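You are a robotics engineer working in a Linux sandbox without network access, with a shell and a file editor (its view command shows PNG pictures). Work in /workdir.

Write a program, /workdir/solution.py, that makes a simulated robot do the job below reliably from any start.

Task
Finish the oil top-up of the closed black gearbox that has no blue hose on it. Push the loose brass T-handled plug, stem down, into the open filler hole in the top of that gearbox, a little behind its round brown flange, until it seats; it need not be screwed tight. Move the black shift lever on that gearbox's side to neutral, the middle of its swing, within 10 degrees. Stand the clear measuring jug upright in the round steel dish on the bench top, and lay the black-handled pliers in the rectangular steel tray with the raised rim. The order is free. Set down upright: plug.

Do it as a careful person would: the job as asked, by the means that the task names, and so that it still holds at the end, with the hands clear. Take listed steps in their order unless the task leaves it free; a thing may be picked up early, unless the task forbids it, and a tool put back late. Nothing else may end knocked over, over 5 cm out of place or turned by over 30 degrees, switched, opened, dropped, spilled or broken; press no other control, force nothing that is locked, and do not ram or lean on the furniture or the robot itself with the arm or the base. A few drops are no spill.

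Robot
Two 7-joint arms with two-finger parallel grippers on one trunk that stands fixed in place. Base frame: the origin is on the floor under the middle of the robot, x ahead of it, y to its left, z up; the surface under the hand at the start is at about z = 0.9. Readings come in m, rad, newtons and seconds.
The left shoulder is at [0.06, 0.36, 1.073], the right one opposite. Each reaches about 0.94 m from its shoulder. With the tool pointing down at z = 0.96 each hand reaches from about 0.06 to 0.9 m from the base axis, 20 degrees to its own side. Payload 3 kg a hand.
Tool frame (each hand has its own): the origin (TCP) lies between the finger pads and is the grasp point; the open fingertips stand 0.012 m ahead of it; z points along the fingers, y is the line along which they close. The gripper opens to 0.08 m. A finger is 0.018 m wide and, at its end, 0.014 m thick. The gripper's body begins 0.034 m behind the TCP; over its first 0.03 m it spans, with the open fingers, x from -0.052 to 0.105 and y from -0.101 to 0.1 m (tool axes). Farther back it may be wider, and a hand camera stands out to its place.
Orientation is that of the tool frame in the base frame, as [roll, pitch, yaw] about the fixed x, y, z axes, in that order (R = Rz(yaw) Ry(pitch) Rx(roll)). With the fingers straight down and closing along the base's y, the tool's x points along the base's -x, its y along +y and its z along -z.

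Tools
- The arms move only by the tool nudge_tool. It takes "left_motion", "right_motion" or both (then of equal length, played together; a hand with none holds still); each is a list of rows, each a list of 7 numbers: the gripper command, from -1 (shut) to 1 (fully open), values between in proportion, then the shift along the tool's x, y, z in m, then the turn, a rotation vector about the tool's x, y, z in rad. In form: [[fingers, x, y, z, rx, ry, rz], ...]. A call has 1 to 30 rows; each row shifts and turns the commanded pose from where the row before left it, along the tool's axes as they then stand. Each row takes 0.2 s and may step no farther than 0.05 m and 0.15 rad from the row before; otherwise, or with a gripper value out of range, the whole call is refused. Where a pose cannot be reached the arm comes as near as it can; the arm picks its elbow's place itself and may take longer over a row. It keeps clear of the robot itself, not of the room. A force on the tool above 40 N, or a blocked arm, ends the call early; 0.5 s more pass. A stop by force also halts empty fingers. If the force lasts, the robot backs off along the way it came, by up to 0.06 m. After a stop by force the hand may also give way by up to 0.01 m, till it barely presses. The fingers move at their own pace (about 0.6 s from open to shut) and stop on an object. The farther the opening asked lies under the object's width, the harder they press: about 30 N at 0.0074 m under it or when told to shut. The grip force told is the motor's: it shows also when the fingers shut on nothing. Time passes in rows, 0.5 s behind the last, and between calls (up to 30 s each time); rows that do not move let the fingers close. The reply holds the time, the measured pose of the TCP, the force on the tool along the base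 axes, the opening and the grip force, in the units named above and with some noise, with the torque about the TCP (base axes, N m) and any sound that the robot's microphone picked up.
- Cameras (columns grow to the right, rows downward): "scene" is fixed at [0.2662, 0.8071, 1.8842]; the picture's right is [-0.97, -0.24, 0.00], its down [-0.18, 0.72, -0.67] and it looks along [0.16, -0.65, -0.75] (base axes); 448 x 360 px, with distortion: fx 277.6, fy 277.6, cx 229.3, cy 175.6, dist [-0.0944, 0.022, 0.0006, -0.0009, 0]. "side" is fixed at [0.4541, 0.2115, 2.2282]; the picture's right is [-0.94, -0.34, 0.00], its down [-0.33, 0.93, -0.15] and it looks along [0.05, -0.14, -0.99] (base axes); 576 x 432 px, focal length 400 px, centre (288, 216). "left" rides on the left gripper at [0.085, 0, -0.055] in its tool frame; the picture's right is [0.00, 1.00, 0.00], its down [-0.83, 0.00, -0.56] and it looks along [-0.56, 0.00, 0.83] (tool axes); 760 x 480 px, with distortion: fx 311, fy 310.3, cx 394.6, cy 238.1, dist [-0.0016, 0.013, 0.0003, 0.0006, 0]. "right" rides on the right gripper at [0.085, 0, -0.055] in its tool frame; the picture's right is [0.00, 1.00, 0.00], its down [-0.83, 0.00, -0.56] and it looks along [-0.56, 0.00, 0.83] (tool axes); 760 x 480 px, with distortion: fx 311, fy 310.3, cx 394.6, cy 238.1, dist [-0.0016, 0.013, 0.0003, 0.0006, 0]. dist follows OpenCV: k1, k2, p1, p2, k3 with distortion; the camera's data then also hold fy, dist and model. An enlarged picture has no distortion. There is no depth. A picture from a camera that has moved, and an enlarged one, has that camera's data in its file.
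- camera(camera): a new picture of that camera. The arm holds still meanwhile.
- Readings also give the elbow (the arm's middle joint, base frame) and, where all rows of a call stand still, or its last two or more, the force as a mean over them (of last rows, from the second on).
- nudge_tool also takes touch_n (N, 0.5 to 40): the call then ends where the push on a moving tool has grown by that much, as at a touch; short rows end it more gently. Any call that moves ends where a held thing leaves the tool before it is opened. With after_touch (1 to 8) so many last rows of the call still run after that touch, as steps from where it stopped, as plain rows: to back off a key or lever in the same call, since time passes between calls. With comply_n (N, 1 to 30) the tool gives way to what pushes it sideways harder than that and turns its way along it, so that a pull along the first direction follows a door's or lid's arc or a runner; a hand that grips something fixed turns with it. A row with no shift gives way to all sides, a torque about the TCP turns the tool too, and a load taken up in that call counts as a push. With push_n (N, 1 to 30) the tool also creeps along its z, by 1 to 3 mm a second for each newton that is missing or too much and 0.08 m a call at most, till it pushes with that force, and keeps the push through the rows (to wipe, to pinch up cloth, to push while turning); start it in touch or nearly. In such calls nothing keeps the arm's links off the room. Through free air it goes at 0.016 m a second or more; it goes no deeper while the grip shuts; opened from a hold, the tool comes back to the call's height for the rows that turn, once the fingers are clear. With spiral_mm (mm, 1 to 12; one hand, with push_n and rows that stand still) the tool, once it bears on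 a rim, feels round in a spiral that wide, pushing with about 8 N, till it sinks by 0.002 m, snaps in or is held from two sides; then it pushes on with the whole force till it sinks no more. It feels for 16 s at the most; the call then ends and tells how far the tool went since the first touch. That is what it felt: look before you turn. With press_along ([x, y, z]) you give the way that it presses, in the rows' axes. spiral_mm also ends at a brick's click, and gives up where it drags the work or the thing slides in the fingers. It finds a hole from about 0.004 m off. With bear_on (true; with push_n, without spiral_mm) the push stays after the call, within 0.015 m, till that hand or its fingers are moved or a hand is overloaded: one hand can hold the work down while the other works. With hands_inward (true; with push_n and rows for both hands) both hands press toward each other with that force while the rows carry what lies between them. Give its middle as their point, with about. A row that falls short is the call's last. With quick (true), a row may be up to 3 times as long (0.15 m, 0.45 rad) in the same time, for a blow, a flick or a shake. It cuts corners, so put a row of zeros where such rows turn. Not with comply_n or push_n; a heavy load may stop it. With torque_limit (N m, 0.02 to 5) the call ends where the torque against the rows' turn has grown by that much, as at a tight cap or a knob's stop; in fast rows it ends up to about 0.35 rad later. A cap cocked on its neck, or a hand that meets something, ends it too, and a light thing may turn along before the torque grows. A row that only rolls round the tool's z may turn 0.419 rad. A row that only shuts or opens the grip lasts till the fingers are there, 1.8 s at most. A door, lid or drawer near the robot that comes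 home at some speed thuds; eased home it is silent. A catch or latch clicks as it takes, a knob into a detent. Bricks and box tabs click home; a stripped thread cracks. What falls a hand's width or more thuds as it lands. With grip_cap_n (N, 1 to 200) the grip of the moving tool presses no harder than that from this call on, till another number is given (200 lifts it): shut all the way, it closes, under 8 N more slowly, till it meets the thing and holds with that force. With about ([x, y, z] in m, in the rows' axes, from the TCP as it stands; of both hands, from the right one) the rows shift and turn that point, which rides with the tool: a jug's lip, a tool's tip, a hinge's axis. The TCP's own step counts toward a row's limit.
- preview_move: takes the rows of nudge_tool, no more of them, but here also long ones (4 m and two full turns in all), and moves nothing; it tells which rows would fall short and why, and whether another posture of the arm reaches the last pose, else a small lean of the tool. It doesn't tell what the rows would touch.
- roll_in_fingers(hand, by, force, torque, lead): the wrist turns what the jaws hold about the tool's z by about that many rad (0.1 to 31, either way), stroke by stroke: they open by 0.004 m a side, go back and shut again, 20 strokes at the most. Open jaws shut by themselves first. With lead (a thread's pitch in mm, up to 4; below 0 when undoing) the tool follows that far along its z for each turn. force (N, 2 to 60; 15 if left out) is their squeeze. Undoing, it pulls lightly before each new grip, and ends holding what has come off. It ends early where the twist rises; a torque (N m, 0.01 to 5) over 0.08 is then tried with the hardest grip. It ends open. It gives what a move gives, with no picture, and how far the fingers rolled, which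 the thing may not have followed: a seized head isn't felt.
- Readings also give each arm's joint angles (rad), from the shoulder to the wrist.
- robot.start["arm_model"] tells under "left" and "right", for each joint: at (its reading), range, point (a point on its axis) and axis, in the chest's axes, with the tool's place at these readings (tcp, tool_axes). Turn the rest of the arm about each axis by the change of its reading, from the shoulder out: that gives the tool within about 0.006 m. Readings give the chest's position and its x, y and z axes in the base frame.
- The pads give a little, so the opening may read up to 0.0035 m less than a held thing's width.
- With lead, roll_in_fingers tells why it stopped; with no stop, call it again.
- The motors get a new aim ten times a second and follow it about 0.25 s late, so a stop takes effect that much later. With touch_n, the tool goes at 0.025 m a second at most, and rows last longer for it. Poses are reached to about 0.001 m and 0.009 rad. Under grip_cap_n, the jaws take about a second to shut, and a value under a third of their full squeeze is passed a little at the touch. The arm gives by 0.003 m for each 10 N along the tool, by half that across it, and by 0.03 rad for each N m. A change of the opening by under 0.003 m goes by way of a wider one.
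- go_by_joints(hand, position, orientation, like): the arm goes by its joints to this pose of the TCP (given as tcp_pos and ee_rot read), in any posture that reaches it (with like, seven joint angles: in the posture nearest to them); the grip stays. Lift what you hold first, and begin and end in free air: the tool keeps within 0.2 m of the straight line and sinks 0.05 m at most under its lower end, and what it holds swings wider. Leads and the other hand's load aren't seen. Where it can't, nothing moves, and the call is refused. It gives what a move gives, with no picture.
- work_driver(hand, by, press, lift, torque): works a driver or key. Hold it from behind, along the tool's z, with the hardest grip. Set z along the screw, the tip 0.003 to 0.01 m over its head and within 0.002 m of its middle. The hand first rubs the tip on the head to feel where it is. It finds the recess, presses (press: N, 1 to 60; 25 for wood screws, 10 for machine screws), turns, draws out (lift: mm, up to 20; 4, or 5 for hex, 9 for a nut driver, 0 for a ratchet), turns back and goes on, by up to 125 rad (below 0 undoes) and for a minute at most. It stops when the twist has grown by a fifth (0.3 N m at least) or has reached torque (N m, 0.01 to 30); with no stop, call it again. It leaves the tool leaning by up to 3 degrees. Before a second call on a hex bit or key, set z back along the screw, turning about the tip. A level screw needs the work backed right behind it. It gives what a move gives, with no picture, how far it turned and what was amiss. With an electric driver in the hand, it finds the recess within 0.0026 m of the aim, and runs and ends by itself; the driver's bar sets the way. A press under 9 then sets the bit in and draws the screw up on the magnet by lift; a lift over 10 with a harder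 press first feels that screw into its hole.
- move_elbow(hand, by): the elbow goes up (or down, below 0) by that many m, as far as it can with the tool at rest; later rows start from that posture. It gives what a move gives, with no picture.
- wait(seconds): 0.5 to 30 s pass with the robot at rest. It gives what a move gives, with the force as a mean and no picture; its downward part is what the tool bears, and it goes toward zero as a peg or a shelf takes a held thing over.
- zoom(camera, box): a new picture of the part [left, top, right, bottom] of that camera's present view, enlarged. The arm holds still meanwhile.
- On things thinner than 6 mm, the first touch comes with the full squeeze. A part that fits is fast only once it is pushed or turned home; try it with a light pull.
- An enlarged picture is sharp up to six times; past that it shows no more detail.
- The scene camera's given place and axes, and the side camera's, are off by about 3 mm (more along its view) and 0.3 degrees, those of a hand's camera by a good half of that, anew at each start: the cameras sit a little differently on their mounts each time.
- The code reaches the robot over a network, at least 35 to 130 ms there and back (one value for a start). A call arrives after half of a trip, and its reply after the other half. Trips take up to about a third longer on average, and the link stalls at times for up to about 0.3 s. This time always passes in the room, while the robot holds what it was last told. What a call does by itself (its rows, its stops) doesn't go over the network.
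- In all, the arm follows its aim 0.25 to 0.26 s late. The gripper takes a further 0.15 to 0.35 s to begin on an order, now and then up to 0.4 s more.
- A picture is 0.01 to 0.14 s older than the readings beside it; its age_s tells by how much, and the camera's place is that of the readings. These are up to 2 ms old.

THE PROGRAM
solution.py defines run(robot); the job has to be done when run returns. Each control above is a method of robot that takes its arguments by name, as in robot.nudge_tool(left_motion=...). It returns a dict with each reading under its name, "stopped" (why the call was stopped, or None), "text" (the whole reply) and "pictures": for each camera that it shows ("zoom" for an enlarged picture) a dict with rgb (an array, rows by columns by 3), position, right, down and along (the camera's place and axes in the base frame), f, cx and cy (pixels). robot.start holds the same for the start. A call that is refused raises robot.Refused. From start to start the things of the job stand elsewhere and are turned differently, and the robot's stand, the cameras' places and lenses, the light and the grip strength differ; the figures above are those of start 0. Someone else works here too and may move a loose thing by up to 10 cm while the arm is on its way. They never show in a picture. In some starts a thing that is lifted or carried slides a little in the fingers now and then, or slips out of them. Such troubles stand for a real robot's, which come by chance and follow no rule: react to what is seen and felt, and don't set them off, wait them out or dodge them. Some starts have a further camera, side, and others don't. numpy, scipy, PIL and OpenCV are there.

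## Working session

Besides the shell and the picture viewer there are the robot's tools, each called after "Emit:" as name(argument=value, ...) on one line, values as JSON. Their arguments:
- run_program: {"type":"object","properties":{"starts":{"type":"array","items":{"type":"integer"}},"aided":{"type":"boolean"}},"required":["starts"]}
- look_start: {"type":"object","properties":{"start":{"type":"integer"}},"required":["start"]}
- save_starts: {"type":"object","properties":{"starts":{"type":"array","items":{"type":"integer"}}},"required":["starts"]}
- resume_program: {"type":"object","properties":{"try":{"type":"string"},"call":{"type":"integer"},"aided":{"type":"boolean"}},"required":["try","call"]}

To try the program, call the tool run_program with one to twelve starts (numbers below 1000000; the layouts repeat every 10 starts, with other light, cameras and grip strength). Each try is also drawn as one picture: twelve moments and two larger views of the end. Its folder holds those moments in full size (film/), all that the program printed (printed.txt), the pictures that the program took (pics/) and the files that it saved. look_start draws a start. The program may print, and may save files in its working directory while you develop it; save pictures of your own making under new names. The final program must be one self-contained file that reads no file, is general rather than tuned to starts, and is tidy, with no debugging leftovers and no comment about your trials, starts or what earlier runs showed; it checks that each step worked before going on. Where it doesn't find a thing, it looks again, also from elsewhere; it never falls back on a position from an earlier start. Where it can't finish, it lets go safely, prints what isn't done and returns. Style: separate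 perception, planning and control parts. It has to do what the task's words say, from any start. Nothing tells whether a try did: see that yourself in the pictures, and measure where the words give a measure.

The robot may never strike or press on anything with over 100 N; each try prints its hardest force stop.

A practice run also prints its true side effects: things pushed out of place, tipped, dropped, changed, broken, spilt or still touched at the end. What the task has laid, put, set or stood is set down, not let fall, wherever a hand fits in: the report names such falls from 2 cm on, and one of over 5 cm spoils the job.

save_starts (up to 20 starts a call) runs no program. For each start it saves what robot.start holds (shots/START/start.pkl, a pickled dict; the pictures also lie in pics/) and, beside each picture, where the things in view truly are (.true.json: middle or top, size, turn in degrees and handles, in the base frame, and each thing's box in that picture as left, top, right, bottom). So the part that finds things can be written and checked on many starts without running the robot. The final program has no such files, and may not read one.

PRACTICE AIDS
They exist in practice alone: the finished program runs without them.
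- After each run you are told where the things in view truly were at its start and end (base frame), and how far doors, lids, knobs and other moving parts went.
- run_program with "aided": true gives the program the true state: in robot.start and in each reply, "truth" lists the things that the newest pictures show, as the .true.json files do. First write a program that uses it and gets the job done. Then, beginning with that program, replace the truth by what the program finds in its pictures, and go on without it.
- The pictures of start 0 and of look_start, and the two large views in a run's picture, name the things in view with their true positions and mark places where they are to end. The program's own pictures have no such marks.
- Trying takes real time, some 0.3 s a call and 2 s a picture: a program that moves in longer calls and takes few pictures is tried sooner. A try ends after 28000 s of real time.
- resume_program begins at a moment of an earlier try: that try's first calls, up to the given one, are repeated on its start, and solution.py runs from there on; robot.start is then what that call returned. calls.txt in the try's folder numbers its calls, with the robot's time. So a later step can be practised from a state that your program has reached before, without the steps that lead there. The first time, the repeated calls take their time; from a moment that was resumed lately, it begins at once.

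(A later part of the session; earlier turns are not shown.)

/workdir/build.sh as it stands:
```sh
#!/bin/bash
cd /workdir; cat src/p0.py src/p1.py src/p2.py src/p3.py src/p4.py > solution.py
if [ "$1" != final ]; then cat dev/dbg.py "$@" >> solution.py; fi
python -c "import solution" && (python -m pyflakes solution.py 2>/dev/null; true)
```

```bash
cd /workdir && cat src/p4.py
```

```text
# ---------------------------------------------------------------- control

# Places of the left hand (mirrored for the right) and its lean, from which the bench is searched.
# The first is also where a hand waits.
LOOKOUTS = [((0.31, 0.27, 1.37), 0.1), ((0.47, 0.2, 1.37), 0.0), ((0.25, 0.14, 1.3), 0.15), ((0.42, 0.46, 1.33), 0.1)]
LOW_STOP = {"plug": 0.035, "jug": 0.045, "pliers": 0.035}
# How far above its planned place a thing may touch down and still be inside its vessel.
REST_SLACK = 0.021
ATTEMPTS = 8


class Setback(Exception):
    """Something did not go as planned; the step has to begin again."""


class Arm:
    """One arm with its gripper and camera."""

    def __init__(self, robot, hand):
        self.robot, self.hand = robot, hand
        self.read(robot.start)
        self.aim, self.asked_opening = self.pose, 0.08
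        self.lens = robot.start["pictures"][hand]
        axes = np.column_stack([self.lens[axis] for axis in ("right", "down", "along")])
        self.mount = inverse(self.pose) @ make_pose(self.lens["position"], axes)

    def call(self, control, **arguments):
        try:
            return getattr(self.robot, control)(**arguments)
        except self.robot.Refused as refusal:
            raise Setback(f"refused: {refusal}") from refusal

    def read(self, reply):
        axes = Rotation.from_euler("xyz", reply[self.hand + "_ee_rot"]).as_matrix()
        self.pose = make_pose(reply[self.hand + "_tcp_pos"], axes)
        self.opening = float(reply[self.hand + "_gripper_width"])

    def rows(self, poses):
        fingers = float(np.clip(self.asked_opening / 0.04 - 1, -1, 1))
        steps = (inverse(a) @ b for a, b in zip(poses, poses[1:]))
        return [[fingers, *step[:3, 3].tolist(), *Rotation.from_matrix(step[:3, :3]).as_rotvec().tolist()]
                for step in steps]

    def send(self, rows, **options):
        reply = self.call("nudge_tool", **{self.hand + "_motion": rows}, **options)
        self.read(reply)
        if reply["stopped"]:
            self.aim = self.pose
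        return reply["stopped"]

    def move(self, goal, step=0.04, swing=0.12, **options):
        """Go straight to a pose. With touch_n, tell whether the hand touched something on the way."""
        rows = self.rows([self.aim] + between(self.hand, self.aim, goal, step, swing))
        for first in range(0, len(rows), 30):
            stopped = self.send(rows[first:first + 30], **options)
            if stopped and "touch_n" in options:
                return True
            if stopped:
                raise Setback(stopped)
        distance, angle = gap(self.pose, goal)
        self.aim = goal if distance < 0.006 and angle < 0.04 else self.pose
        if distance > 0.03 or angle > 0.2:
            raise Setback(f"the {self.hand} arm fell short")
        return False

    def trim(self, goal, within=0.001):
        """Take out what is left between the measured pose and the goal."""
        for _ in range(4):
            distance, angle = gap(self.pose, goal)
            if distance < within and angle < 0.01:
                break
            self.aim = self.pose
            self.move(goal, 0.01)
        if gap(self.pose, goal)[0] > 0.004:
            raise Setback(f"the {self.hand} arm fell short")
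        self.aim = goal

    def feel_down(self, goal):
        """Go down to a pose and a little beyond, gently at the end. Tell whether the hand touched something."""
        return self.move(raised(goal, 0.012), 0.005, touch_n=3) or self.move(raised(goal, -0.012), 0.002, touch_n=3)

    def stay(self, rows=1, **options):
        return self.send(self.rows([self.aim] * (rows + 1)), **options)

    def press(self, **options):
        stopped = self.stay(5, **options)
        self.aim = self.pose
        return stopped

    def set_fingers(self, opening, squeeze=200):
        self.asked_opening = opening
        self.stay(grip_cap_n=squeeze)

    def can_follow(self, goals):
        """Whether the arm can go through these poses, by the robot's own preview."""
        poses = [self.aim]
        for goal in goals:
            poses += between(self.hand, poses[-1], goal, 0.5, 1.0)
        reply = self.call("preview_move", **{self.hand + "_motion": self.rows(poses)})
        return "every row is in reach" in reply["text"]

    def pixel_of(self, place):
        """Where the camera has a place in its picture, and how far ahead of it that is."""
        x, y, depth = carry(inverse(self.pose @ self.mount), place)
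        depth = max(depth, 0.03)
        return np.array([self.lens["cx"], self.lens["cy"]]) + self.lens["f"] * np.array([x, y]) / depth, depth

    def look(self, place=None, radius=None):
        """A new view: the whole picture, or enlarged to that radius round a place."""
        if place is not None:
            pixel, depth = self.pixel_of(place)
            size = np.array(self.lens["rgb"].shape[1::-1])
            half = size / size[1] * max(radius * self.lens["f"] / depth, size[1] / 12)
            if half[1] < 0.45 * size[1]:
                pixel = np.clip(pixel, half, size - half)
                box = [int(side) for side in (*(pixel - half), *(pixel + half))]
                return View(self.call("zoom", camera=self.hand, box=box)["pictures"]["zoom"], self.pose, self.opening)
        return View(self.call("camera", camera=self.hand)["pictures"][self.hand], self.pose, self.opening)

    def look_at(self, name, pose, extra=0.015):
        return self.look(middle_of(name, pose), SHAPES[name].radius + extra)


# A thing in a hand: the arm, the thing's name, the plan, and the tool's pose when it closed.
Load = namedtuple("Load", "arm name plan origin")


class Job:
    """The steps of the job, and what is known of the things on the bench."""

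    def __init__(self, robot):
        self.arms = {hand: Arm(robot, hand) for hand in SIDES}
        self.world = {}
        self.homes = {}
        self.last_seen = {}
        self.false_places = {name: [] for name in SHAPES}
        self.failed_grips = []
        self.load = None
        self.held = None

    # ---- moving about

    def travel(self, arm, goal, touching=()):
        """Go round what is in the way, slowly when carrying something."""
        carrying = self.load is not None and self.load.arm is arm
        world, balls = self.world, None
        if carrying:
            world, balls = without(world, self.load.name), carry_balls(self.held, LOAD_BALLS[self.load.name])
        way = route(world, arm.hand, arm.aim, goal, max(arm.opening, arm.asked_opening), touching, balls)
        if way is None:
            raise Setback(f"no free way for the {arm.hand} hand")
        for pose in way:
            if carrying:
                arm.move(pose, 0.022, 0.1)
                self.check_hold()
            else:
                arm.move(pose, 0.04, 0.13)

    def go_to_lookout(self, arm, number=0):
        place, lean = LOOKOUTS[number]
        goal = tool_down(np.multiply(place, [1, SIDES[arm.hand], 1]), 0, lean)
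        if max(gap(arm.aim, goal)) > 0.02:
            self.travel(arm, goal)

    def work_with(self, hand):
        """The arm of this hand, once the other is out of its way."""
        for arm in self.arms.values():
            if arm.hand != hand:
                self.go_to_lookout(arm)
        return self.arms[hand]

    # ---- looking

    def look_out(self, number):
        """Both hands' views from one of the lookouts."""
        for arm in sorted(self.arms.values(), key=lambda arm: SIDES[arm.hand] * arm.pose[1, 3]):
            self.go_to_lookout(arm, number)
            if arm.opening < 0.07:
                arm.set_fingers(0.08)
        return [arm.look() for arm in self.arms.values()]

    def search(self, names):
        """Look over the bench, from one lookout after another, till the named things are clearly seen."""
        views, fits = [], {name: [] for name in names if name not in self.world}
        for number in range(len(LOOKOUTS)):
            unsure = [name for name in fits if not any(is_sure(name, found) for found in fits[name])]
            if not unsure:
                return
            views = self.look_out(number) + views[:2]
            for name in unsure:
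                fits[name] += [self.look_closer(name, guess, views[:2])
                               for guess in likely_places(name, views, self.world, self.last_seen.get(name))]
                self.note(name, fits[name])

    def look_closer(self, name, guess, views, reach=0.015):
        """The fit near a likely place, enlarged by the camera that has it best in view.

        It counts for less far from the last known place, and each time that its place has proved false.
        """
        def in_view(view):
            spots = middle_of(name, guess) + np.insert(arc(SHAPES[name].radius)[::6], 2, 0, axis=1)
            return sample(view.free, view.project(spots)[None]).mean() - 0.3 * np.linalg.norm(spots[0] - view.eye)

        arm, _ = max(zip(self.arms.values(), views), key=lambda pair: in_view(pair[1]))
        pose, score = find_near(name, arm.look_at(name, guess, reach + 0.005), self.world, guess, reach)
        doubts = [way_gone(name, pose, false) < 0.03 for false in self.false_places[name]]
        doubts.append(way_gone(name, pose, self.last_seen.get(name, pose)) > 0.2 and name != "plug")
        return Fit(pose, score * 0.87 ** sum(doubts))

    def note(self, name, fits):
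        """Note a thing's pose by the best of the fits. False if none is good enough."""
        good = [found for found in fits if found.score >= SHAPES[name].least_score]
        if good:
            self.world[name] = best_of(good).pose
        return bool(good)

    def miss(self, name):
        """Forget a thing that is not where it was thought to be."""
        self.false_places[name].append(self.world.pop(name))
        raise Setback(f"no {name} where expected")

    def follow(self, name, view, reach=0.12):
        """Note a thing's pose anew from one view. Where the thing is expected, a poorer fit will do."""
        if not self.note(name, [find_near(name, view, self.world, self.world[name], reach, trust=1.4)]):
            self.miss(name)

    def need(self, *names):
        """Look for whatever is not known, and make sure that the named things are."""
        self.search(THINGS)
        for name in names:
            if name not in self.world:
                raise Setback(f"no {name} found")

    def has_stayed(self, name):
        """False if a thing that was put in its vessel, or the vessel, is now clearly seen elsewhere."""
        views = self.look_out(0)
        for thing in (DESTINATIONS[name], name):
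            found = self.look_closer(thing, self.world[thing], views, 0.11)
            if is_sure(thing, found) and way_gone(thing, self.world[thing], found.pose) > 0.02:
                self.world[thing] = found.pose
        return is_done(name, self.world)

    # ---- taking

    def choose(self, name, planner):
        """The planner's best plan for a thing that the arm's joints allow, or None."""
        for plan in planner(self.world, name, self.failed_grips)[:8]:
            take, put = (pose @ plan.grip.tool for pose in (self.world[name], plan.goal))
            stops = [backed(take, HOVER[name]), take, backed(take, HOVER[name]), raised(put, HOVER[name]), put]
            arm = self.work_with(plan.hand)
            way = route(self.world, plan.hand, arm.aim, stops[0], plan.grip.opening)
            if way is not None and arm.can_follow(stops):
                return plan
        return None

    def come_down(self, arm, name, grip):
        """Lower the open fingers round a thing, looking at each stop. False if it has moved or the way is blocked."""
        planned = self.world[name]
        arm.asked_opening = grip.opening
        stop = high_stop(self.world, arm.hand, planned @ grip.tool, grip.opening, touchable(self.world, name))
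        self.travel(arm, stop)
        views = [arm.look_at(name, planned, 0.1)]
        self.follow(name, views[0])
        if way_gone(name, planned, self.world[name]) > 0.02 or gap(planned, self.world[name])[1] > 0.3:
            return False
        arm.move(backed(self.world[name] @ grip.tool, LOW_STOP[name]), 0.02)
        views.append(arm.look_at(name, self.world[name]))
        rise = CAMERA_ERROR if "gearbox" in touchable(self.world, name) else 0
        pose = fit_resting(name, views, self.world[name], rise).pose
        tool = pose @ grip.tool
        if is_at(name, views[-1], pose):
            self.world[name] = pose
            arm.trim(backed(tool, LOW_STOP[name]), 0.0015)
            arm.move(tool, 0.003, touch_n=3)
            if gap(arm.pose, tool)[0] < 0.006 and is_at(name, arm.look_at(name, pose), pose):
                return True
        self.failed_grips.append(tool)
        arm.move(backed(arm.aim, HOVER[name] - gap(arm.aim, tool)[0]), 0.012)
        return False

    def close_on(self, arm, name, plan, squeeze):
        arm.set_fingers(0, squeeze)
        if arm.opening > plan.grip.widest - 0.002:
            arm.stay(5)
        if not plan.grip.narrowest < arm.opening < plan.grip.widest:
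            self.failed_grips.append(arm.aim)
            raise Setback(f"the fingers did not close on the {name}")
        self.load = Load(arm, name, plan, arm.pose)
        self.held = inverse(arm.pose) @ self.world[name]
        self.homes.setdefault(name, self.world[name])

    def take(self, name, planner, squeeze=200):
        """Close a hand on a thing, planning anew whenever the approach fails. False if the planner finds no way."""
        for _ in range(ATTEMPTS):
            plan = self.choose(name, planner)
            if plan is None:
                return False
            arm = self.work_with(plan.hand)
            if self.come_down(arm, name, plan.grip):
                self.close_on(arm, name, plan, squeeze)
                return True
        raise Setback(f"the fingers do not get round the {name}")

    def take_for_goal(self, name):
        """Take a thing by a grip that leads to its goal; if need be, first stand it up or bring it within reach."""
        for _ in range(ATTEMPTS):
            if self.take(name, plans_to_goal):
                return self.load.arm
            if name == "plug" and self.take(name, plans_to_stand, squeeze=4):
                self.stand_plug_up()
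            elif self.take(name, partial(plans_to_put_aside, home=self.homes.get(name, self.world[name]))):
                self.lift()
                self.set_down(self.load.plan.goal @ self.load.plan.grip.tool)
            else:
                break
        raise Setback(f"no way to take the {name}")

    def lift(self):
        arm = self.load.arm
        arm.move(backed(arm.aim, HOVER[self.load.name]), 0.012)
        self.check_hold()

    def check_hold(self):
        arm, name, plan, _ = self.load
        self.last_seen[name] = arm.pose @ self.held
        if arm.opening < plan.grip.narrowest:
            self.load = None
            raise Setback(f"the {name} slipped out of the fingers")

    # ---- putting down

    def goal_tool(self):
        """The tool's pose at which the held thing is at its goal."""
        arm, name, plan, _ = self.load
        grip = plan.grip._replace(tool=inverse(self.held))
        plans = goal_plans(self.world, name, arm.hand, grip, arm.aim, goals_for(name, self.world))
        for tool in (plan.goal @ grip.tool for plan in plans[:8]):
            if arm.can_follow([raised(tool, HOVER[name]), tool]):
                return tool
        raise Setback(f"the {DESTINATIONS[name]} is out of reach with the {name} held this way")

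    def set_down(self, tool):
        """Carry the held thing to about this pose of the tool, and lower it till it touches."""
        arm, name = self.load[:2]
        self.travel(arm, raised(tool, HOVER[name]), list(DESTINATIONS.values()))
        arm.feel_down(tool)
        self.release()

    def release(self):
        """Open the fingers, draw them back and look where the thing has come to rest. Give that view."""
        arm, name, plan, _ = self.load
        tool, self.world[name], self.load = arm.aim, arm.pose @ self.held, None
        arm.set_fingers(plan.grip.opening)
        arm.move(backed(tool, LOW_STOP[name]), 0.012)
        arm.move(high_stop(self.world, arm.hand, tool, arm.opening, [name]))
        view = arm.look_at(name, self.world[name], 0.04)
        self.follow(name, view, 0.04)
        return view

    def leave_at_goal(self):
        name = self.load.name
        view = self.release()
        if name != "plug":
            self.follow(DESTINATIONS[name], view, 0.03)
        if not is_done(name, self.world):
            raise Setback(f"the {name} did not stay at the goal")

    def let_go(self):
        """After a setback: put a held thing back where it was taken, or else straight down, and free the hands."""
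        with suppress(Setback):
            if self.load:
                self.check_hold()
                self.failed_grips.append(self.load.origin)
                self.set_down(self.load.origin)
        if self.load:
            arm = self.load.arm
            with suppress(Setback):
                arm.move(raised(arm.aim, BENCH - arm.aim[2, 3]), 0.005, touch_n=3)
            with suppress(Setback):
                self.release()
        for arm in self.arms.values():
            if arm.aim[2, 3] < LOOKOUTS[0][0][2] - 0.1 or not arm.asked_opening:
                with suppress(Setback):
                    arm.set_fingers(max(arm.asked_opening, arm.opening + 0.015, 0.025))
                    arm.move(backed(arm.aim, 0.045), 0.005, touch_n=8)

    # ---- the steps

    def shift_lever(self):
        """Close the fingers on the lever from both sides, which swings it upright into neutral."""
        self.need("gearbox")
        arm = self.work_with("right")
        arm.asked_opening = 0.07
        for _ in range(ATTEMPTS):
            gearbox = self.world["gearbox"]
            self.travel(arm, gearbox @ tool_down(LEVER_SHAFT + [0, -0.05, 0.1], math.pi / 2))
            lever, angle = lever_pose(arm.look(carry(gearbox, LEVER_SHAFT + UP * 0.015), 0.045), gearbox)
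            if lever.score < SHAPES["lever"].least_score:
                self.miss("gearbox")
            if abs(angle) < math.radians(5):
                return
            shaft = make_pose(lever.pose[:3, 3], gearbox[:3, :3])
            tool = shaft @ tool_down([0, -0.002, 0.029], math.pi / 2)
            arm.move(raised(tool, 0.035), 0.02)
            arm.trim(raised(tool, 0.03))
            if not arm.move(tool, 0.005, touch_n=5):
                for opening in (0.04, 0.025, 0.0):
                    arm.set_fingers(opening, 15)
                arm.set_fingers(0.07)
            arm.move(raised(arm.aim, 0.05), 0.02)
        raise Setback("the shift lever does not go to neutral")

    def hover_over(self, vessel):
        """Carry the held thing to above its vessel, following that if it has moved. Give the tool's goal."""
        arm, name = self.load[:2]
        tool = self.goal_tool()
        for _ in range(ATTEMPTS):
            self.travel(arm, raised(tool, HOVER[name]))
            self.follow(vessel, arm.look())
            planned, tool = tool, self.goal_tool()
            distance, angle = gap(planned, tool)
            if distance < 0.015 and angle < 0.1:
                arm.trim(raised(tool, HOVER[name]), 0.003)
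                return tool
        raise Setback(f"no steady sight of the {vessel}")

    def move_into(self, name):
        """Stand the jug in the dish, or lay the pliers in the tray."""
        vessel = DESTINATIONS[name]
        self.need(vessel, name)
        arm = self.take_for_goal(name)
        self.lift()
        tool = self.hover_over(vessel)
        touched = arm.feel_down(tool)
        self.check_hold()
        if not touched or arm.pose[2, 3] > tool[2, 3] + REST_SLACK:
            self.lift()
            raise Setback(f"the {name} did not come to rest in the {vessel}")
        self.leave_at_goal()

    def stand_plug_up(self):
        """Lift the plug, held lightly by the ends of its bar, so that it swings stem down, and stand it there."""
        arm = self.load.arm
        arm.move(raised(arm.aim, 0.036), 0.004)
        arm.stay(4, grip_cap_n=1)
        self.check_hold()
        lying = arm.pose @ self.held
        hanging = hanging_pose(arm.look_at("plug", lying, 0.02), lying)
        arm.move(raised(arm.aim, -0.03), 0.003, touch_n=1.5)
        foot = -BAR_HEIGHT * hanging[:3, 2]
        arm.move(shifted(arm.aim, [foot[0], foot[1], -0.001]), 0.002)
        bar = carry(arm.pose @ self.held, UP * BAR_HEIGHT)
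        self.held = inverse(arm.pose) @ standing(*bar[:2], yaw_of(lying))
        self.release()

    def find_filler(self, arm):
        """Measure the filler hole from two heights, by the camera that also sees the held plug."""
        views = []
        for height in (HOVER["plug"], 0.03):
            self.travel(arm, raised(self.goal_tool(), height), ["gearbox"] if views else [])
            views.append(arm.look_at("filler", self.world["gearbox"]))
            self.check_hold()
            if not self.note("gearbox", [filler_pose(views, self.world["gearbox"])]):
                self.miss("gearbox")

    def is_fast(self, arm):
        """Try the held plug with a light pull. If it holds, press it home once more."""
        arm.press(push_n=1)
        fast = arm.move(raised(arm.aim, 0.005), 0.001, touch_n=4)
        if fast:
            arm.press(push_n=12)
            arm.press(push_n=1)
        self.check_hold()
        return fast

    def push_in(self, arm):
        """Push the held plug down into the hole; if it rests on the ring, feel round for the hole."""
        self.held = plug_in_hand(arm.look_at("plug", arm.pose @ self.held, 0.005), arm.pose, self.held)
        seated = self.goal_tool()
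        self.travel(arm, raised(seated, 0.025), ["gearbox"])
        if not arm.move(raised(seated, 0.012), 0.005, touch_n=4):
            arm.trim(raised(seated, 0.01), 0.0007)
        for feeling in ({}, {"spiral_mm": 4}):
            if arm.move(raised(seated, -0.01), 0.002, touch_n=4):
                arm.press(push_n=12, **feeling)
                if self.is_fast(arm):
                    return
        raise Setback("the plug did not go into the filler hole")

    def seat_plug(self):
        self.need("gearbox", "plug")
        arm = self.take_for_goal("plug")
        if not (is_done("plug", self.world) and self.is_fast(arm)):
            self.lift()
            self.find_filler(arm)
            self.push_in(arm)
        self.leave_at_goal()

    def attempt(self, thing, step):
        """Carry out a step, beginning again after each setback. Tell whether it is done."""
        for _ in range(ATTEMPTS):
            try:
                step()
                return True
            except Setback as setback:
                print(f"{thing}: {setback}")
                self.let_go()
                self.world.pop(thing, None)
        return False


def run(robot):
    job = Job(robot)
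    steps = {
        "gearbox": (job.shift_lever, "the shift lever is not in neutral"),
        "jug": (partial(job.move_into, "jug"), "the jug does not stand in the dish"),
        "pliers": (partial(job.move_into, "pliers"), "the pliers do not lie in the tray"),
        "plug": (job.seat_plug, "the plug is not seated in the filler hole"),
    }
    done = {thing: job.attempt(thing, step) for thing, (step, _) in steps.items()}
    for thing in ("jug", "pliers"):
        with suppress(Setback):
            if done[thing] and not job.has_stayed(thing):
                done[thing] = job.attempt(thing, steps[thing][0])
    for arm in job.arms.values():
        with suppress(Setback):
            job.go_to_lookout(arm)
    for thing, (_, complaint) in steps.items():
        if not done[thing]:
            print("Not done:", complaint)
```

```bash
cd /workdir && cat dev/dbg.py && cat dev/off.py && cat dev/ed.py && cat dev/rep.sh && cat dev/only_pliers.py dev/short.py && ls runs/030_start111 && ls runs/030_start111/pics | head -80
```

```text
# ======== debug tail
import time as _time, pickle as _pickle, traceback as _tb
np.set_printoptions(precision=4, suppress=True, linewidth=200)
_T = {}; _S = {'t': 0, 'n': 0}; _V = []
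def _log(*a):
    with open('log.txt', 'a') as f: print(f"[{_S['n']:3d} {_S['t']:5.1f}]", *a, file=f)
def _tposes(d):
    o = {}
    if 'bolted shift lever' in d: p = d['bolted shift lever']['pivot']; o['gearbox'] = o['filler'] = standing(p[0] + .006, p[1] + .1005, 0)
    if 'centre' in d.get('bolted gearbox', {}): p = d['bolted gearbox']['centre']; o['gearbox'] = o['filler'] = standing(p[0] - .069, p[1] + .0165, 0)
    if 'measuring jug' in d: t = d['measuring jug']; a = np.radians(t['yaw']); o['jug'] = standing(t['centre'][0] - .0145 * np.cos(a), t['centre'][1] - .0145 * np.sin(a), a, t['foot_top_z'][0])
    if 'top' in d.get('parts dish', {}): o['dish'] = standing(*d['parts dish']['top'][:2], 0)
    if 'top' in d.get('drying tray', {}): t = d['drying tray']; o['tray'] = standing(*t['top'][:2], np.radians(t['yaw']))
    if 'circlip pliers' in d: t = d['circlip pliers']; o['pliers'] = standing(*t['centre'][:2], np.radians(t['yaw']), t['foot_top_z'][0] + .002) @ inverse(standing(.572, .369, -np.pi / 2)) @ standing(0.5585, 0.378, np.radians(83.6))
    if 'oil filler plug' in d: t = d['oil filler plug']; o['plug'] = standing(*t['centre'][:2], np.radians(t['yaw']), t['foot_top_z'][0])
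    return o
def _ps(name, P):
    s = f"{name} ({P[0,3]:.4f},{P[1,3]:.4f},{P[2,3]:.4f}) y{np.degrees(yaw_of(P)):.0f} t{np.degrees(tilt_of(P)):.0f}"
    T = _tposes(_T).get(name)
    if T is not None: s += f" err{np.round(1e3*(P[:3,3]-T[:3,3]),1)} {np.degrees(wrap(yaw_of(P)-yaw_of(T), np.pi if name in('tray','plug') else 2*np.pi)):.0f}"
    return s
class _Robot:
    def __init__(s, r):
        s._r = r; s.Refused = r.Refused; s.start = dict(r.start)
        if 'left_tcp_pos' not in s.start or 'left' not in s.start.get('pictures', {}) or 'right' not in s.start['pictures']:
            s.start = dict(r.wait(seconds=0.5)); s.start['pictures'] = {h: r.camera(camera=h)['pictures'][h] for h in SIDES}
        s._note(s.start)
    def _note(s, r):
        for x in r.get('truth') or []: _T.setdefault(x['name'], {}).update(x)
        _S['t'] = r.get('t', _S['t'])
    def __getattr__(s, k):
        f = getattr(s._r, k)
        def g(**a):
            r = f(**a); _S['n'] += 1; s._note(r)
            if k == 'nudge_tool':
                h = 'left' if 'left_motion' in a else 'right'; o = {x: y for x, y in a.items() if 'motion' not in x}
                hs = [l for l in r['text'].split('\n') if 'heard' in l or 'short' in l or 'felt' in l or 'spiral' in l]
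                _log('   mv', h[0], len(a[h + '_motion']), o or '', np.array(r[h + '_tcp_pos']), 'w', r[h + '_gripper_width'], 'j7', r[h + '_joint angles'][6], ('STOP ' + (r['stopped'][:110] if 'as was asked' not in r['stopped'] else 'touch')) if r['stopped'] else '', str(hs)[:250] if hs else '')
            if k == 'preview_move' and r['text'] != 'every row is in reach': _log('preview', r['text'][:400].replace('\n', ' | '))
            return r
        return g
def _wrapf(name, after):
    f = globals()[name]
    def g(*a, **k):
        t = _time.process_time(); r = f(*a, **k); after(r, _time.process_time() - t, *a, **k); return r
    globals()[name] = g
_look = Arm.look
def _lk(s, *a):
    v = _look(s, *a); v.n = _S['n']
    ok, j = cv2.imencode('.png', v.rgb)
    with open('views.pkl', 'ab') as f: _pickle.dump(dict(n=v.n, hand=s.hand, png=j, f=v.f, cx=v.middle[0], cy=v.middle[1], position=v.eye, right=v.axes[0], down=v.axes[1], along=v.axes[2], tool=s.pose, opening=s.opening, free=np.packbits(v.free > .5), truth=_pickle.loads(_pickle.dumps(_T)), world=dict(_S['job'].world), held=_S['job'].held), f)
    return v
Arm.look = _lk
_ji = Job.__init__
def _init(s, r): _S['job'] = s; _ji(s, r)
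Job.__init__ = _init
_S['deep'] = 0
_sg = sightings
def sightings(name, views, *a):
    _S['deep'] += 1; t = _time.process_time(); r = _sg(name, views, *a); _S['deep'] -= 1
    _log('sight', len(views), [round(x.score, 2) for x in r[:5]], _ps(name, r[0].pose) if r else name, f'{_time.process_time()-t:.1f}s'); return r
_wrapf('fit', lambda r, t, name, views, *a, **k: _S['deep'] or _log('  fit', [v.n for v in views], f'{r.score:.2f}', _ps(name, r.pose)))
_wrapf('lever_pose', lambda r, t, *a: _log('lever', f'{r[0].score:.2f}', round(np.degrees(r[1]), 1), 'true', _T.get('bolted shift lever', {}).get('now')))
_wrapf('plug_in_hand', lambda r, t, v, tool, held: _log('held', 'same' if gap(r, held)[1] < 1e-6 else 'SLID', _ps('plug', tool @ r), np.round(1e3 * held[:3, 3], 1), '->', np.round(1e3 * r[:3, 3], 1), 'true tilt', _T.get('oil filler plug', {}).get('tilt')))
_wrapf('hanging_pose', lambda r, t, *a: _log('hanging', _ps('plug', r)))
for _n in ('plans_to_goal', 'plans_to_stand', 'plans_to_put_aside'): _wrapf(_n, lambda r, t, w, name, *a, _n=_n, **k: (a and a[0] is not _S['job'].failed_grips) or _log(_n, name, len(r), [(p.hand[0], round(float(p.cost), 2), int(np.degrees(heading(p.hand, w[name] @ p.grip.tool)[0]))) for p in r[:4]], f'{t:.1f}s'))
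_print = print
def print(*a, **k):
    if 'file' not in k: _log('PRINT', *a)
    _print(*a, **k)
_run = run
def run(robot):
    try: _run(_Robot(robot))
    except Exception: _log(_tb.format_exc()); _print(_tb.format_exc()[-600:])
_pi = Job.is_fast
def _probe(s, arm):
    P = arm.pose @ s.held; r = _pi(s, arm); _log('CAL', r, arm.hand, _ps('plug', P), 'vs hole', np.round(1e3 * (P[:3, 3] - s.world['gearbox'][:3, 3] - UP * HOLE_FLOOR), 1)); return r
Job.is_fast = _probe
import sys,json,glob,pickle,time,cv2,numpy as np
np.set_printoptions(precision=4,suppress=True,linewidth=170)
def load_src(parts=('p0','p1','p2','p3','p4')):
    g={}
    exec(compile(''.join(open(f'/workdir/src/{p}.py').read() for p in parts),'sol','exec'),g); return g
G=load_src(); globals().update({k:v for k,v in G.items() if not k.startswith('__')})
def tool_of(c):
    r,d,a=[np.array(c[k]) for k in('right','down','along')]
    y=r; z=-0.563*d+0.8264*a; x=-0.8264*d-0.563*a
    return make_pose(np.array(c['position'])-0.085*x+0.055*z,np.column_stack([x,y,z]))
def vw(c,w=0.08): return View(c,tool_of(c),w)
def png(path,w=0.08):
    c=json.load(open(path[:-4]+'.json')); c['rgb']=cv2.imread(path)[...,::-1]; return vw(c,w)
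def tdict(lists):
    d={}
    for t in lists:
        for x in t: d.setdefault(x['name'],{}).update(x)
    return d
def shot_truth(s):
    L=[]
    for f in glob.glob(f'/workdir/shots/{s}/pics/*.true.json'):
        t=json.load(open(f)); L.append(t if isinstance(t,list) else t.get('things',t))
    return tdict(L)
def tposes(d):
    o={}
    if 'bolted shift lever' in d: p=d['bolted shift lever']['pivot']; o['gearbox']=standing(p[0]+.006,p[1]+.1005,0)
    if 'centre' in d.get('bolted gearbox', {}): p = d['bolted gearbox']['centre']; o['gearbox'] = standing(p[0] - .069, p[1] + .0165, 0)
    if 'measuring jug' in d: t=d['measuring jug']; a=np.radians(t['yaw']); o['jug']=standing(t['centre'][0]-.0145*np.cos(a),t['centre'][1]-.0145*np.sin(a),a,t['foot_top_z'][0])
    if 'parts dish' in d and 'top' in d['parts dish']: o['dish']=standing(*d['parts dish']['top'][:2],0)
    if 'drying tray' in d and 'top' in d['drying tray']: t=d['drying tray']; o['tray']=standing(*t['top'][:2],np.radians(t['yaw']))
    if 'circlip pliers' in d: t=d['circlip pliers']; o['pliers']=standing(*t['centre'][:2],np.radians(t['yaw']),t['foot_top_z'][0]+.002)@inverse(standing(.572,.369,-np.pi/2))@standing(0.5585,0.378,np.radians(83.6))
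    if 'oil filler plug' in d: t=d['oil filler plug']; o['plug']=standing(*t['centre'][:2],np.radians(t['yaw']),t['foot_top_z'][0])
    return o
def draw(view,items,gamma=0.7):
    im=(255*(view.rgb[...,::-1]/255.)**gamma).astype(np.uint8).copy()
    im[view.free<0.5]=(im[view.free<0.5]*0.6+np.array([60,0,0])).astype(np.uint8)
    for edges,pose in items:
        for u,v in view.project(carry(pose,edges[:,:3])):
            if abs(u)<5000 and abs(v)<5000: cv2.circle(im,(int(u*16),int(v*16)),14,(0,255,0),-1,cv2.LINE_AA,4)
    return im
def montage(ims,cols,out='/workdir/v/a.png',scale=1):
    ims=[np.pad(i[:480,:760],((0,480-min(480,i.shape[0])),(0,760-min(760,i.shape[1])),(0,0))) for i in ims]
    while len(ims)%cols: ims.append(np.zeros_like(ims[0]))
    im=np.vstack([np.hstack(ims[i:i+cols]) for i in range(0,len(ims),cols)])
    cv2.imwrite(out,cv2.resize(im,None,fx=scale,fy=scale,interpolation=cv2.INTER_AREA))
def views_of(run):
    out={}
    with open(glob.glob(f'/workdir/runs/{run}*/views.pkl')[0] if not run.startswith('/') else run,'rb') as f:
        while True:
            try: d=pickle.load(f)
            except EOFError: break
            out[d['n']]=d
    return out
def mk(d):
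    c=dict(d,rgb=cv2.imdecode(d['png'],1)); v=View(c,d['tool'],d['opening'])
    v.free*=np.unpackbits(d['free'])[:v.free.size].reshape(v.free.shape); v.d=d; v.T=tposes(d['truth']); v.n=d['n']; return v
def draw_plug(v,P,gamma=0.7,crop=0.035):
    im=(255*(v.rgb[...,::-1]/255.)**gamma).astype(np.uint8).copy()
    m=carry(P,PLUG_MIDDLE); c=v.project(m); s=240/(crop*v.f/v.depth(m))
    A=np.array([[s,0,380-s*c[0]],[0,s,240-s*c[1]]]); im=cv2.warpAffine(im,A,(760,480),flags=cv2.INTER_CUBIC)
    for part in G['PLUG_PARTS']:
        px=(v.project(carry(P,part))-c)*s+[380,240]
        cv2.polylines(im,[cv2.convexHull((px*16).astype(np.int32))],True,(0,255,0),1,cv2.LINE_AA,4)
    cv2.putText(im,str(getattr(v,'n','')),(140,20),0,0.7,(0,255,255),2)
    return im
def fit_views(run,name):
    L=[l for l in open(glob.glob(f'/workdir/runs/{run}*/log.txt')[0]) if ' fit [' in l and f' {name} ' in l]
    return sorted({int(l.split('fit [')[1].split(']')[0].split(',')[-1]) for l in L})
def _f(f): return '/workdir/'+(f'src/{f}.py' if len(f)==2 else f)
def sub(f,a,b):
    f=_f(f); s=open(f).read(); assert s.count(a)==1,(f,a,s.count(a)); open(f,'w').write(s.replace(a,b))
def span(f,a,b,new):
    f=_f(f); s=open(f).read(); i=s.index(a); j=s.index(b,i) if b else len(s); open(f,'w').write(s[:i]+new+s[j:])
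#!/bin/bash
# short report of a batch
cd /workdir; for d in runs/$1_*; do echo "== $d $(tail -1 $d/log.txt | cut -c1-11)"; grep "DROP\|LIES\|PRINT\|plans_to_stand plug [1-9]\|plans_to_put\|SLID\|CAL\|hanging\|STOP stopped\|preview\|Traceback\|Error" $d/log.txt | cut -c1-${2:-150} | head -${3:-14}; done
# dev: only the pliers' step
def run(robot):
    try:
        job = Job(_Robot(robot)); job.let_go(); job.attempt("pliers", partial(job.move_into, "pliers"))
    except Exception: _log(_tb.format_exc()); _print(_tb.format_exc()[-600:])
_wrapf('is_at', lambda r, t, name, view, pose: _log('is_at', r, view.n, _ps(name, pose)))
ATTEMPTS = 4
calls.txt
film
film.png
pics
printed.txt
solution.py
000_left.json
000_left.png
000_right.json
000_right.png
000_scene.json
000_scene.png
000_side.json
000_side.png
003_left.json
003_left.png
004_right.json
004_right.png
005_zoom.json
005_zoom.png
006_zoom.json
006_zoom.png
008_zoom.json
008_zoom.png
009_zoom.json
009_zoom.png
010_zoom.json
010_zoom.png
011_zoom.json
011_zoom.png
012_zoom.json
012_zoom.png
013_zoom.json
013_zoom.png
015_zoom.json
015_zoom.png
016_zoom.json
016_zoom.png
017_zoom.json
017_zoom.png
018_zoom.json
018_zoom.png
019_zoom.json
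019_zoom.png
020_zoom.json
020_zoom.png
022_zoom.json
022_zoom.png
023_zoom.json
023_zoom.png
024_zoom.json
024_zoom.png
028_left.json
028_left.png
029_right.json
029_right.png
030_zoom.json
030_zoom.png
034_zoom.json
034_zoom.png
046_zoom.json
046_zoom.png
050_right.json
050_right.png
052_right.json
052_right.png
056_right.json
056_right.png
063_right.json
063_right.png
072_right.json
072_right.png
079_left.json
079_left.png
081_left.json
081_left.png
090_left.json
090_left.png
094_left.json
094_left.png
096_left.json
096_left.png
100_left.json
100_left.png
114_left.json
114_left.png
```

```bash
cd /workdir && cut -c1-150 runs/030_start111/calls.txt | sed -n 70,135p; ls runs/030_start119/pics | head -50
```

```text
70 89.4 s nudge_tool
71 90.7 s nudge_tool
72 90.9 s preview_move
73 91.9 s nudge_tool
74 96.5 s nudge_tool
75 96.5 s camera
76 97.3 s preview_move
77 102.3 s nudge_tool
78 102.4 s camera
79 104.5 s nudge_tool
80 104.5 s camera
81 105.7 s nudge_tool
82 108.7 s nudge_tool
83 108.7 s camera
84 110.0 s nudge_tool
85 111.6 s nudge_tool
86 111.7 s preview_move
87 112.5 s nudge_tool
88 115.5 s nudge_tool
89 116.7 s nudge_tool
90 119.3 s nudge_tool
91 120.5 s nudge_tool
92 123.2 s nudge_tool
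93 124.3 s nudge_tool
94 125.9 s nudge_tool
95 126.0 s camera
96 126.1 s camera
97 128.7 s zoom
98 129.2 s zoom
99 129.7 s zoom
100 130.2 s zoom
101 130.7 s zoom
102 131.3 s zoom
103 131.8 s camera
104 131.9 s camera
105 134.4 s zoom
106 134.8 s zoom
107 135.3 s zoom
108 135.8 s zoom
109 136.3 s zoom
110 136.8 s zoom
111 137.3 s camera
112 137.4 s camera
113 139.8 s zoom
114 140.3 s zoom
115 140.8 s zoom
116 141.2 s zoom
117 141.7 s zoom
118 142.1 s zoom
119 142.7 s camera
120 142.8 s camera
121 145.2 s zoom
122 145.7 s zoom
123 146.2 s zoom
124 146.7 s zoom
125 147.2 s zoom
126 147.7 s zoom
127 148.2 s camera
128 148.3 s camera
129 151.1 s zoom
130 151.6 s zoom
131 152.0 s zoom
132 152.5 s zoom
133 153.0 s zoom
134 153.5 s zoom
135 154.0 s camera
000_left.json
000_left.png
000_right.json
000_right.png
000_scene.json
000_scene.png
000_side.json
000_side.png
003_left.json
003_left.png
004_right.json
004_right.png
005_zoom.json
005_zoom.png
006_zoom.json
006_zoom.png
007_zoom.json
007_zoom.png
009_zoom.json
009_zoom.png
010_zoom.json
010_zoom.png
012_zoom.json
012_zoom.png
013_zoom.json
013_zoom.png
014_zoom.json
014_zoom.png
015_zoom.json
015_zoom.png
016_zoom.json
016_zoom.png
018_zoom.json
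018_zoom.png
019_zoom.json
019_zoom.png
023_left.json
023_left.png
024_right.json
024_right.png
025_zoom.json
025_zoom.png
029_zoom.json
029_zoom.png
041_zoom.json
041_zoom.png
044_right.json
044_right.png
047_right.json
047_right.png
```

```bash
cd /workdir && ./build.sh dev/only_pliers.py dev/short.py && sed -n 36,75p runs/030_start119/calls.txt | tr '\n' ';'; echo; sed -n 50,85p runs/030_start114/calls.txt | tr '\n' ';'
```

```text
36 45.9 s nudge_tool;37 46.0 s camera;38 48.1 s nudge_tool;39 48.1 s camera;40 49.2 s nudge_tool;41 53.1 s nudge_tool;42 53.2 s camera;43 54.8 s nudge_tool;44 56.4 s nudge_tool;45 56.5 s preview_move;46 57.2 s nudge_tool;47 60.0 s nudge_tool;48 60.0 s camera;49 60.3 s preview_move;50 61.0 s nudge_tool;51 63.4 s nudge_tool;52 65.4 s nudge_tool;53 67.0 s nudge_tool;54 68.3 s nudge_tool;55 69.3 s nudge_tool;56 69.3 s camera;57 70.8 s nudge_tool;58 73.3 s nudge_tool;59 77.7 s nudge_tool;60 78.9 s nudge_tool;61 78.9 s camera;62 79.0 s camera;63 83.2 s zoom;64 83.7 s zoom;65 84.2 s zoom;66 84.7 s zoom;67 86.7 s nudge_tool;68 88.3 s nudge_tool;69 88.3 s camera;70 88.4 s camera;71 93.9 s zoom;72 94.4 s zoom;73 94.9 s zoom;74 97.3 s nudge_tool;75 97.4 s preview_move;
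50 62.8 s nudge_tool;51 65.3 s nudge_tool;52 70.5 s nudge_tool;53 71.5 s nudge_tool;54 71.5 s camera;55 71.6 s camera;56 75.3 s zoom;57 76.4 s preview_move;58 78.3 s nudge_tool;59 78.4 s camera;60 80.5 s nudge_tool;61 80.5 s camera;62 81.6 s nudge_tool;63 85.4 s nudge_tool;64 85.4 s camera;65 86.7 s nudge_tool;66 88.2 s nudge_tool;67 88.3 s preview_move;68 89.1 s nudge_tool;69 94.7 s nudge_tool;70 94.7 s camera;71 94.9 s preview_move;72 95.7 s nudge_tool;73 98.0 s nudge_tool;74 100.2 s nudge_tool;75 101.3 s nudge_tool;76 102.8 s nudge_tool;77 103.7 s nudge_tool;78 103.8 s camera;79 108.9 s nudge_tool;80 109.0 s preview_move;81 111.6 s nudge_tool;82 114.1 s nudge_tool;83 114.2 s camera;84 116.2 s nudge_tool;85 116.2 s camera;
```

Emit:
resume_program(try="030_start111", call=94, aided=true)

```text
start 111: the program ran to its end; ended at 267 s after 129 calls; force stops 0; side effects: circlip pliers was let fall 4 cm into its place; picture: runs/031_start111/film.png
truly, at the start (base frame, m): oil filler plug middle [0.39, 0.1, 0.918], turned -90.0 degrees; bolted gearbox middle [0.636, -0.02, 1.065], turned 90.0 degrees; bolted shift lever middle [0.565, -0.117, 1.171], turned to 31.9 degrees (shut -32.0, open 32.0); measuring jug middle [0.27, -0.122, 0.972], turned -90.0 degrees; parts dish top [0.62, -0.314, 0.914], turned -57.0 degrees; circlip pliers middle [0.521, 0.319, 0.905], turned -90.0 degrees; drying tray top [0.336, 0.28, 0.901], turned 15.0 degrees; bolted output coupling middle [0.47, -0.04, 1.112], turned to 0.0 degrees (shut 0.0, open 360.0); bolt shank middle [0.65, 0.157, 1.149], slid to 0.0 (shut 0.0, open 0.042); outer mounting bolt middle [0.65, 0.183, 1.149], turned to 0.0 degrees (shut 0.0, open 9474.0)
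truly, at the end (base frame, m): oil filler plug middle [0.39, 0.1, 0.918], turned -90.0 degrees; bolted gearbox middle [0.636, -0.02, 1.065], turned 90.0 degrees; bolted shift lever middle [0.561, -0.117, 1.172], turned to 0.0 degrees (shut -32.0, open 32.0); measuring jug middle [0.616, -0.32, 0.986], turned -138.0 degrees; parts dish top [0.62, -0.314, 0.914], turned -56.0 degrees; circlip pliers middle [0.429, 0.297, 0.92], turned -122.0 degrees; drying tray top [0.336, 0.28, 0.901], turned 15.0 degrees; inner mounting bolt middle [0.65, -0.207, 1.148], turned to 0.0 degrees (shut 0.0, open 14283.0); gauge needle middle [0.63, -0.61, 1.032], turned to 26.9 degrees (shut 0.0, open 270.0); outer mounting bolt middle [0.65, 0.183, 1.149], turned to 0.0 degrees (shut 0.0, open 9474.0); bolt shank middle [0.65, -0.17, 1.148], slid to 0.0 (shut 0.0, open 0.063); clutch spring middle [0.796, 0.363, 1.174], turned -82.0 degrees; bolt shank middle [0.65, 0.157, 1.149], slid to 0.0 (shut 0.0, open 0.042); clutch spring middle [0.794, 0.376, 1.15], turned -82.0 degrees; hosed input shaft middle [0.782, 0.568, 1.13], turned to -0.0 degrees (shut 0.0, open 360.0); steel tongs middle [0.366, -0.536, 0.908], turned -90.0 degrees
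truly, parts that move: bolted shift lever turns from -32 (shut) to 32 (open) degrees: 31.9 at the start, 0 to 31.9 on the way, 0 at the end; bolted output coupling turns from 0 (shut) to 360 (open) degrees: 0 at the start, 0 to 0 on the way, 0 at the end; bolt shank slides from 0 (shut) to 42 (open) mm: 0 at the start, 0 to 0 on the way, 0 at the end; outer mounting bolt turns from 0 (shut) to 9474 (open) degrees: 0 at the start, 0 to 0 on the way, 0 at the end; inner mounting bolt turns from 0 (shut) to 14283 (open) degrees: 0 at the start, 0 to 0 on the way, 0 at the end; bolt shank slides from 0 (shut) to 63 (open) mm: 0 at the start, 0 to 0 on the way, 0 at the end; bolted input shaft turns from 0 (shut) to 360 (open) degrees: 0 at the start, 0 to 0 on the way, 0 at the end; spanners drawer slides from 0 (shut) to 400 (open) mm: 0 at the start, 0 to 0 on the way, 0 at the end
pliers: no way to take the pliers
pliers: no pliers found
pliers: no pliers found
pliers: no pliers found
```

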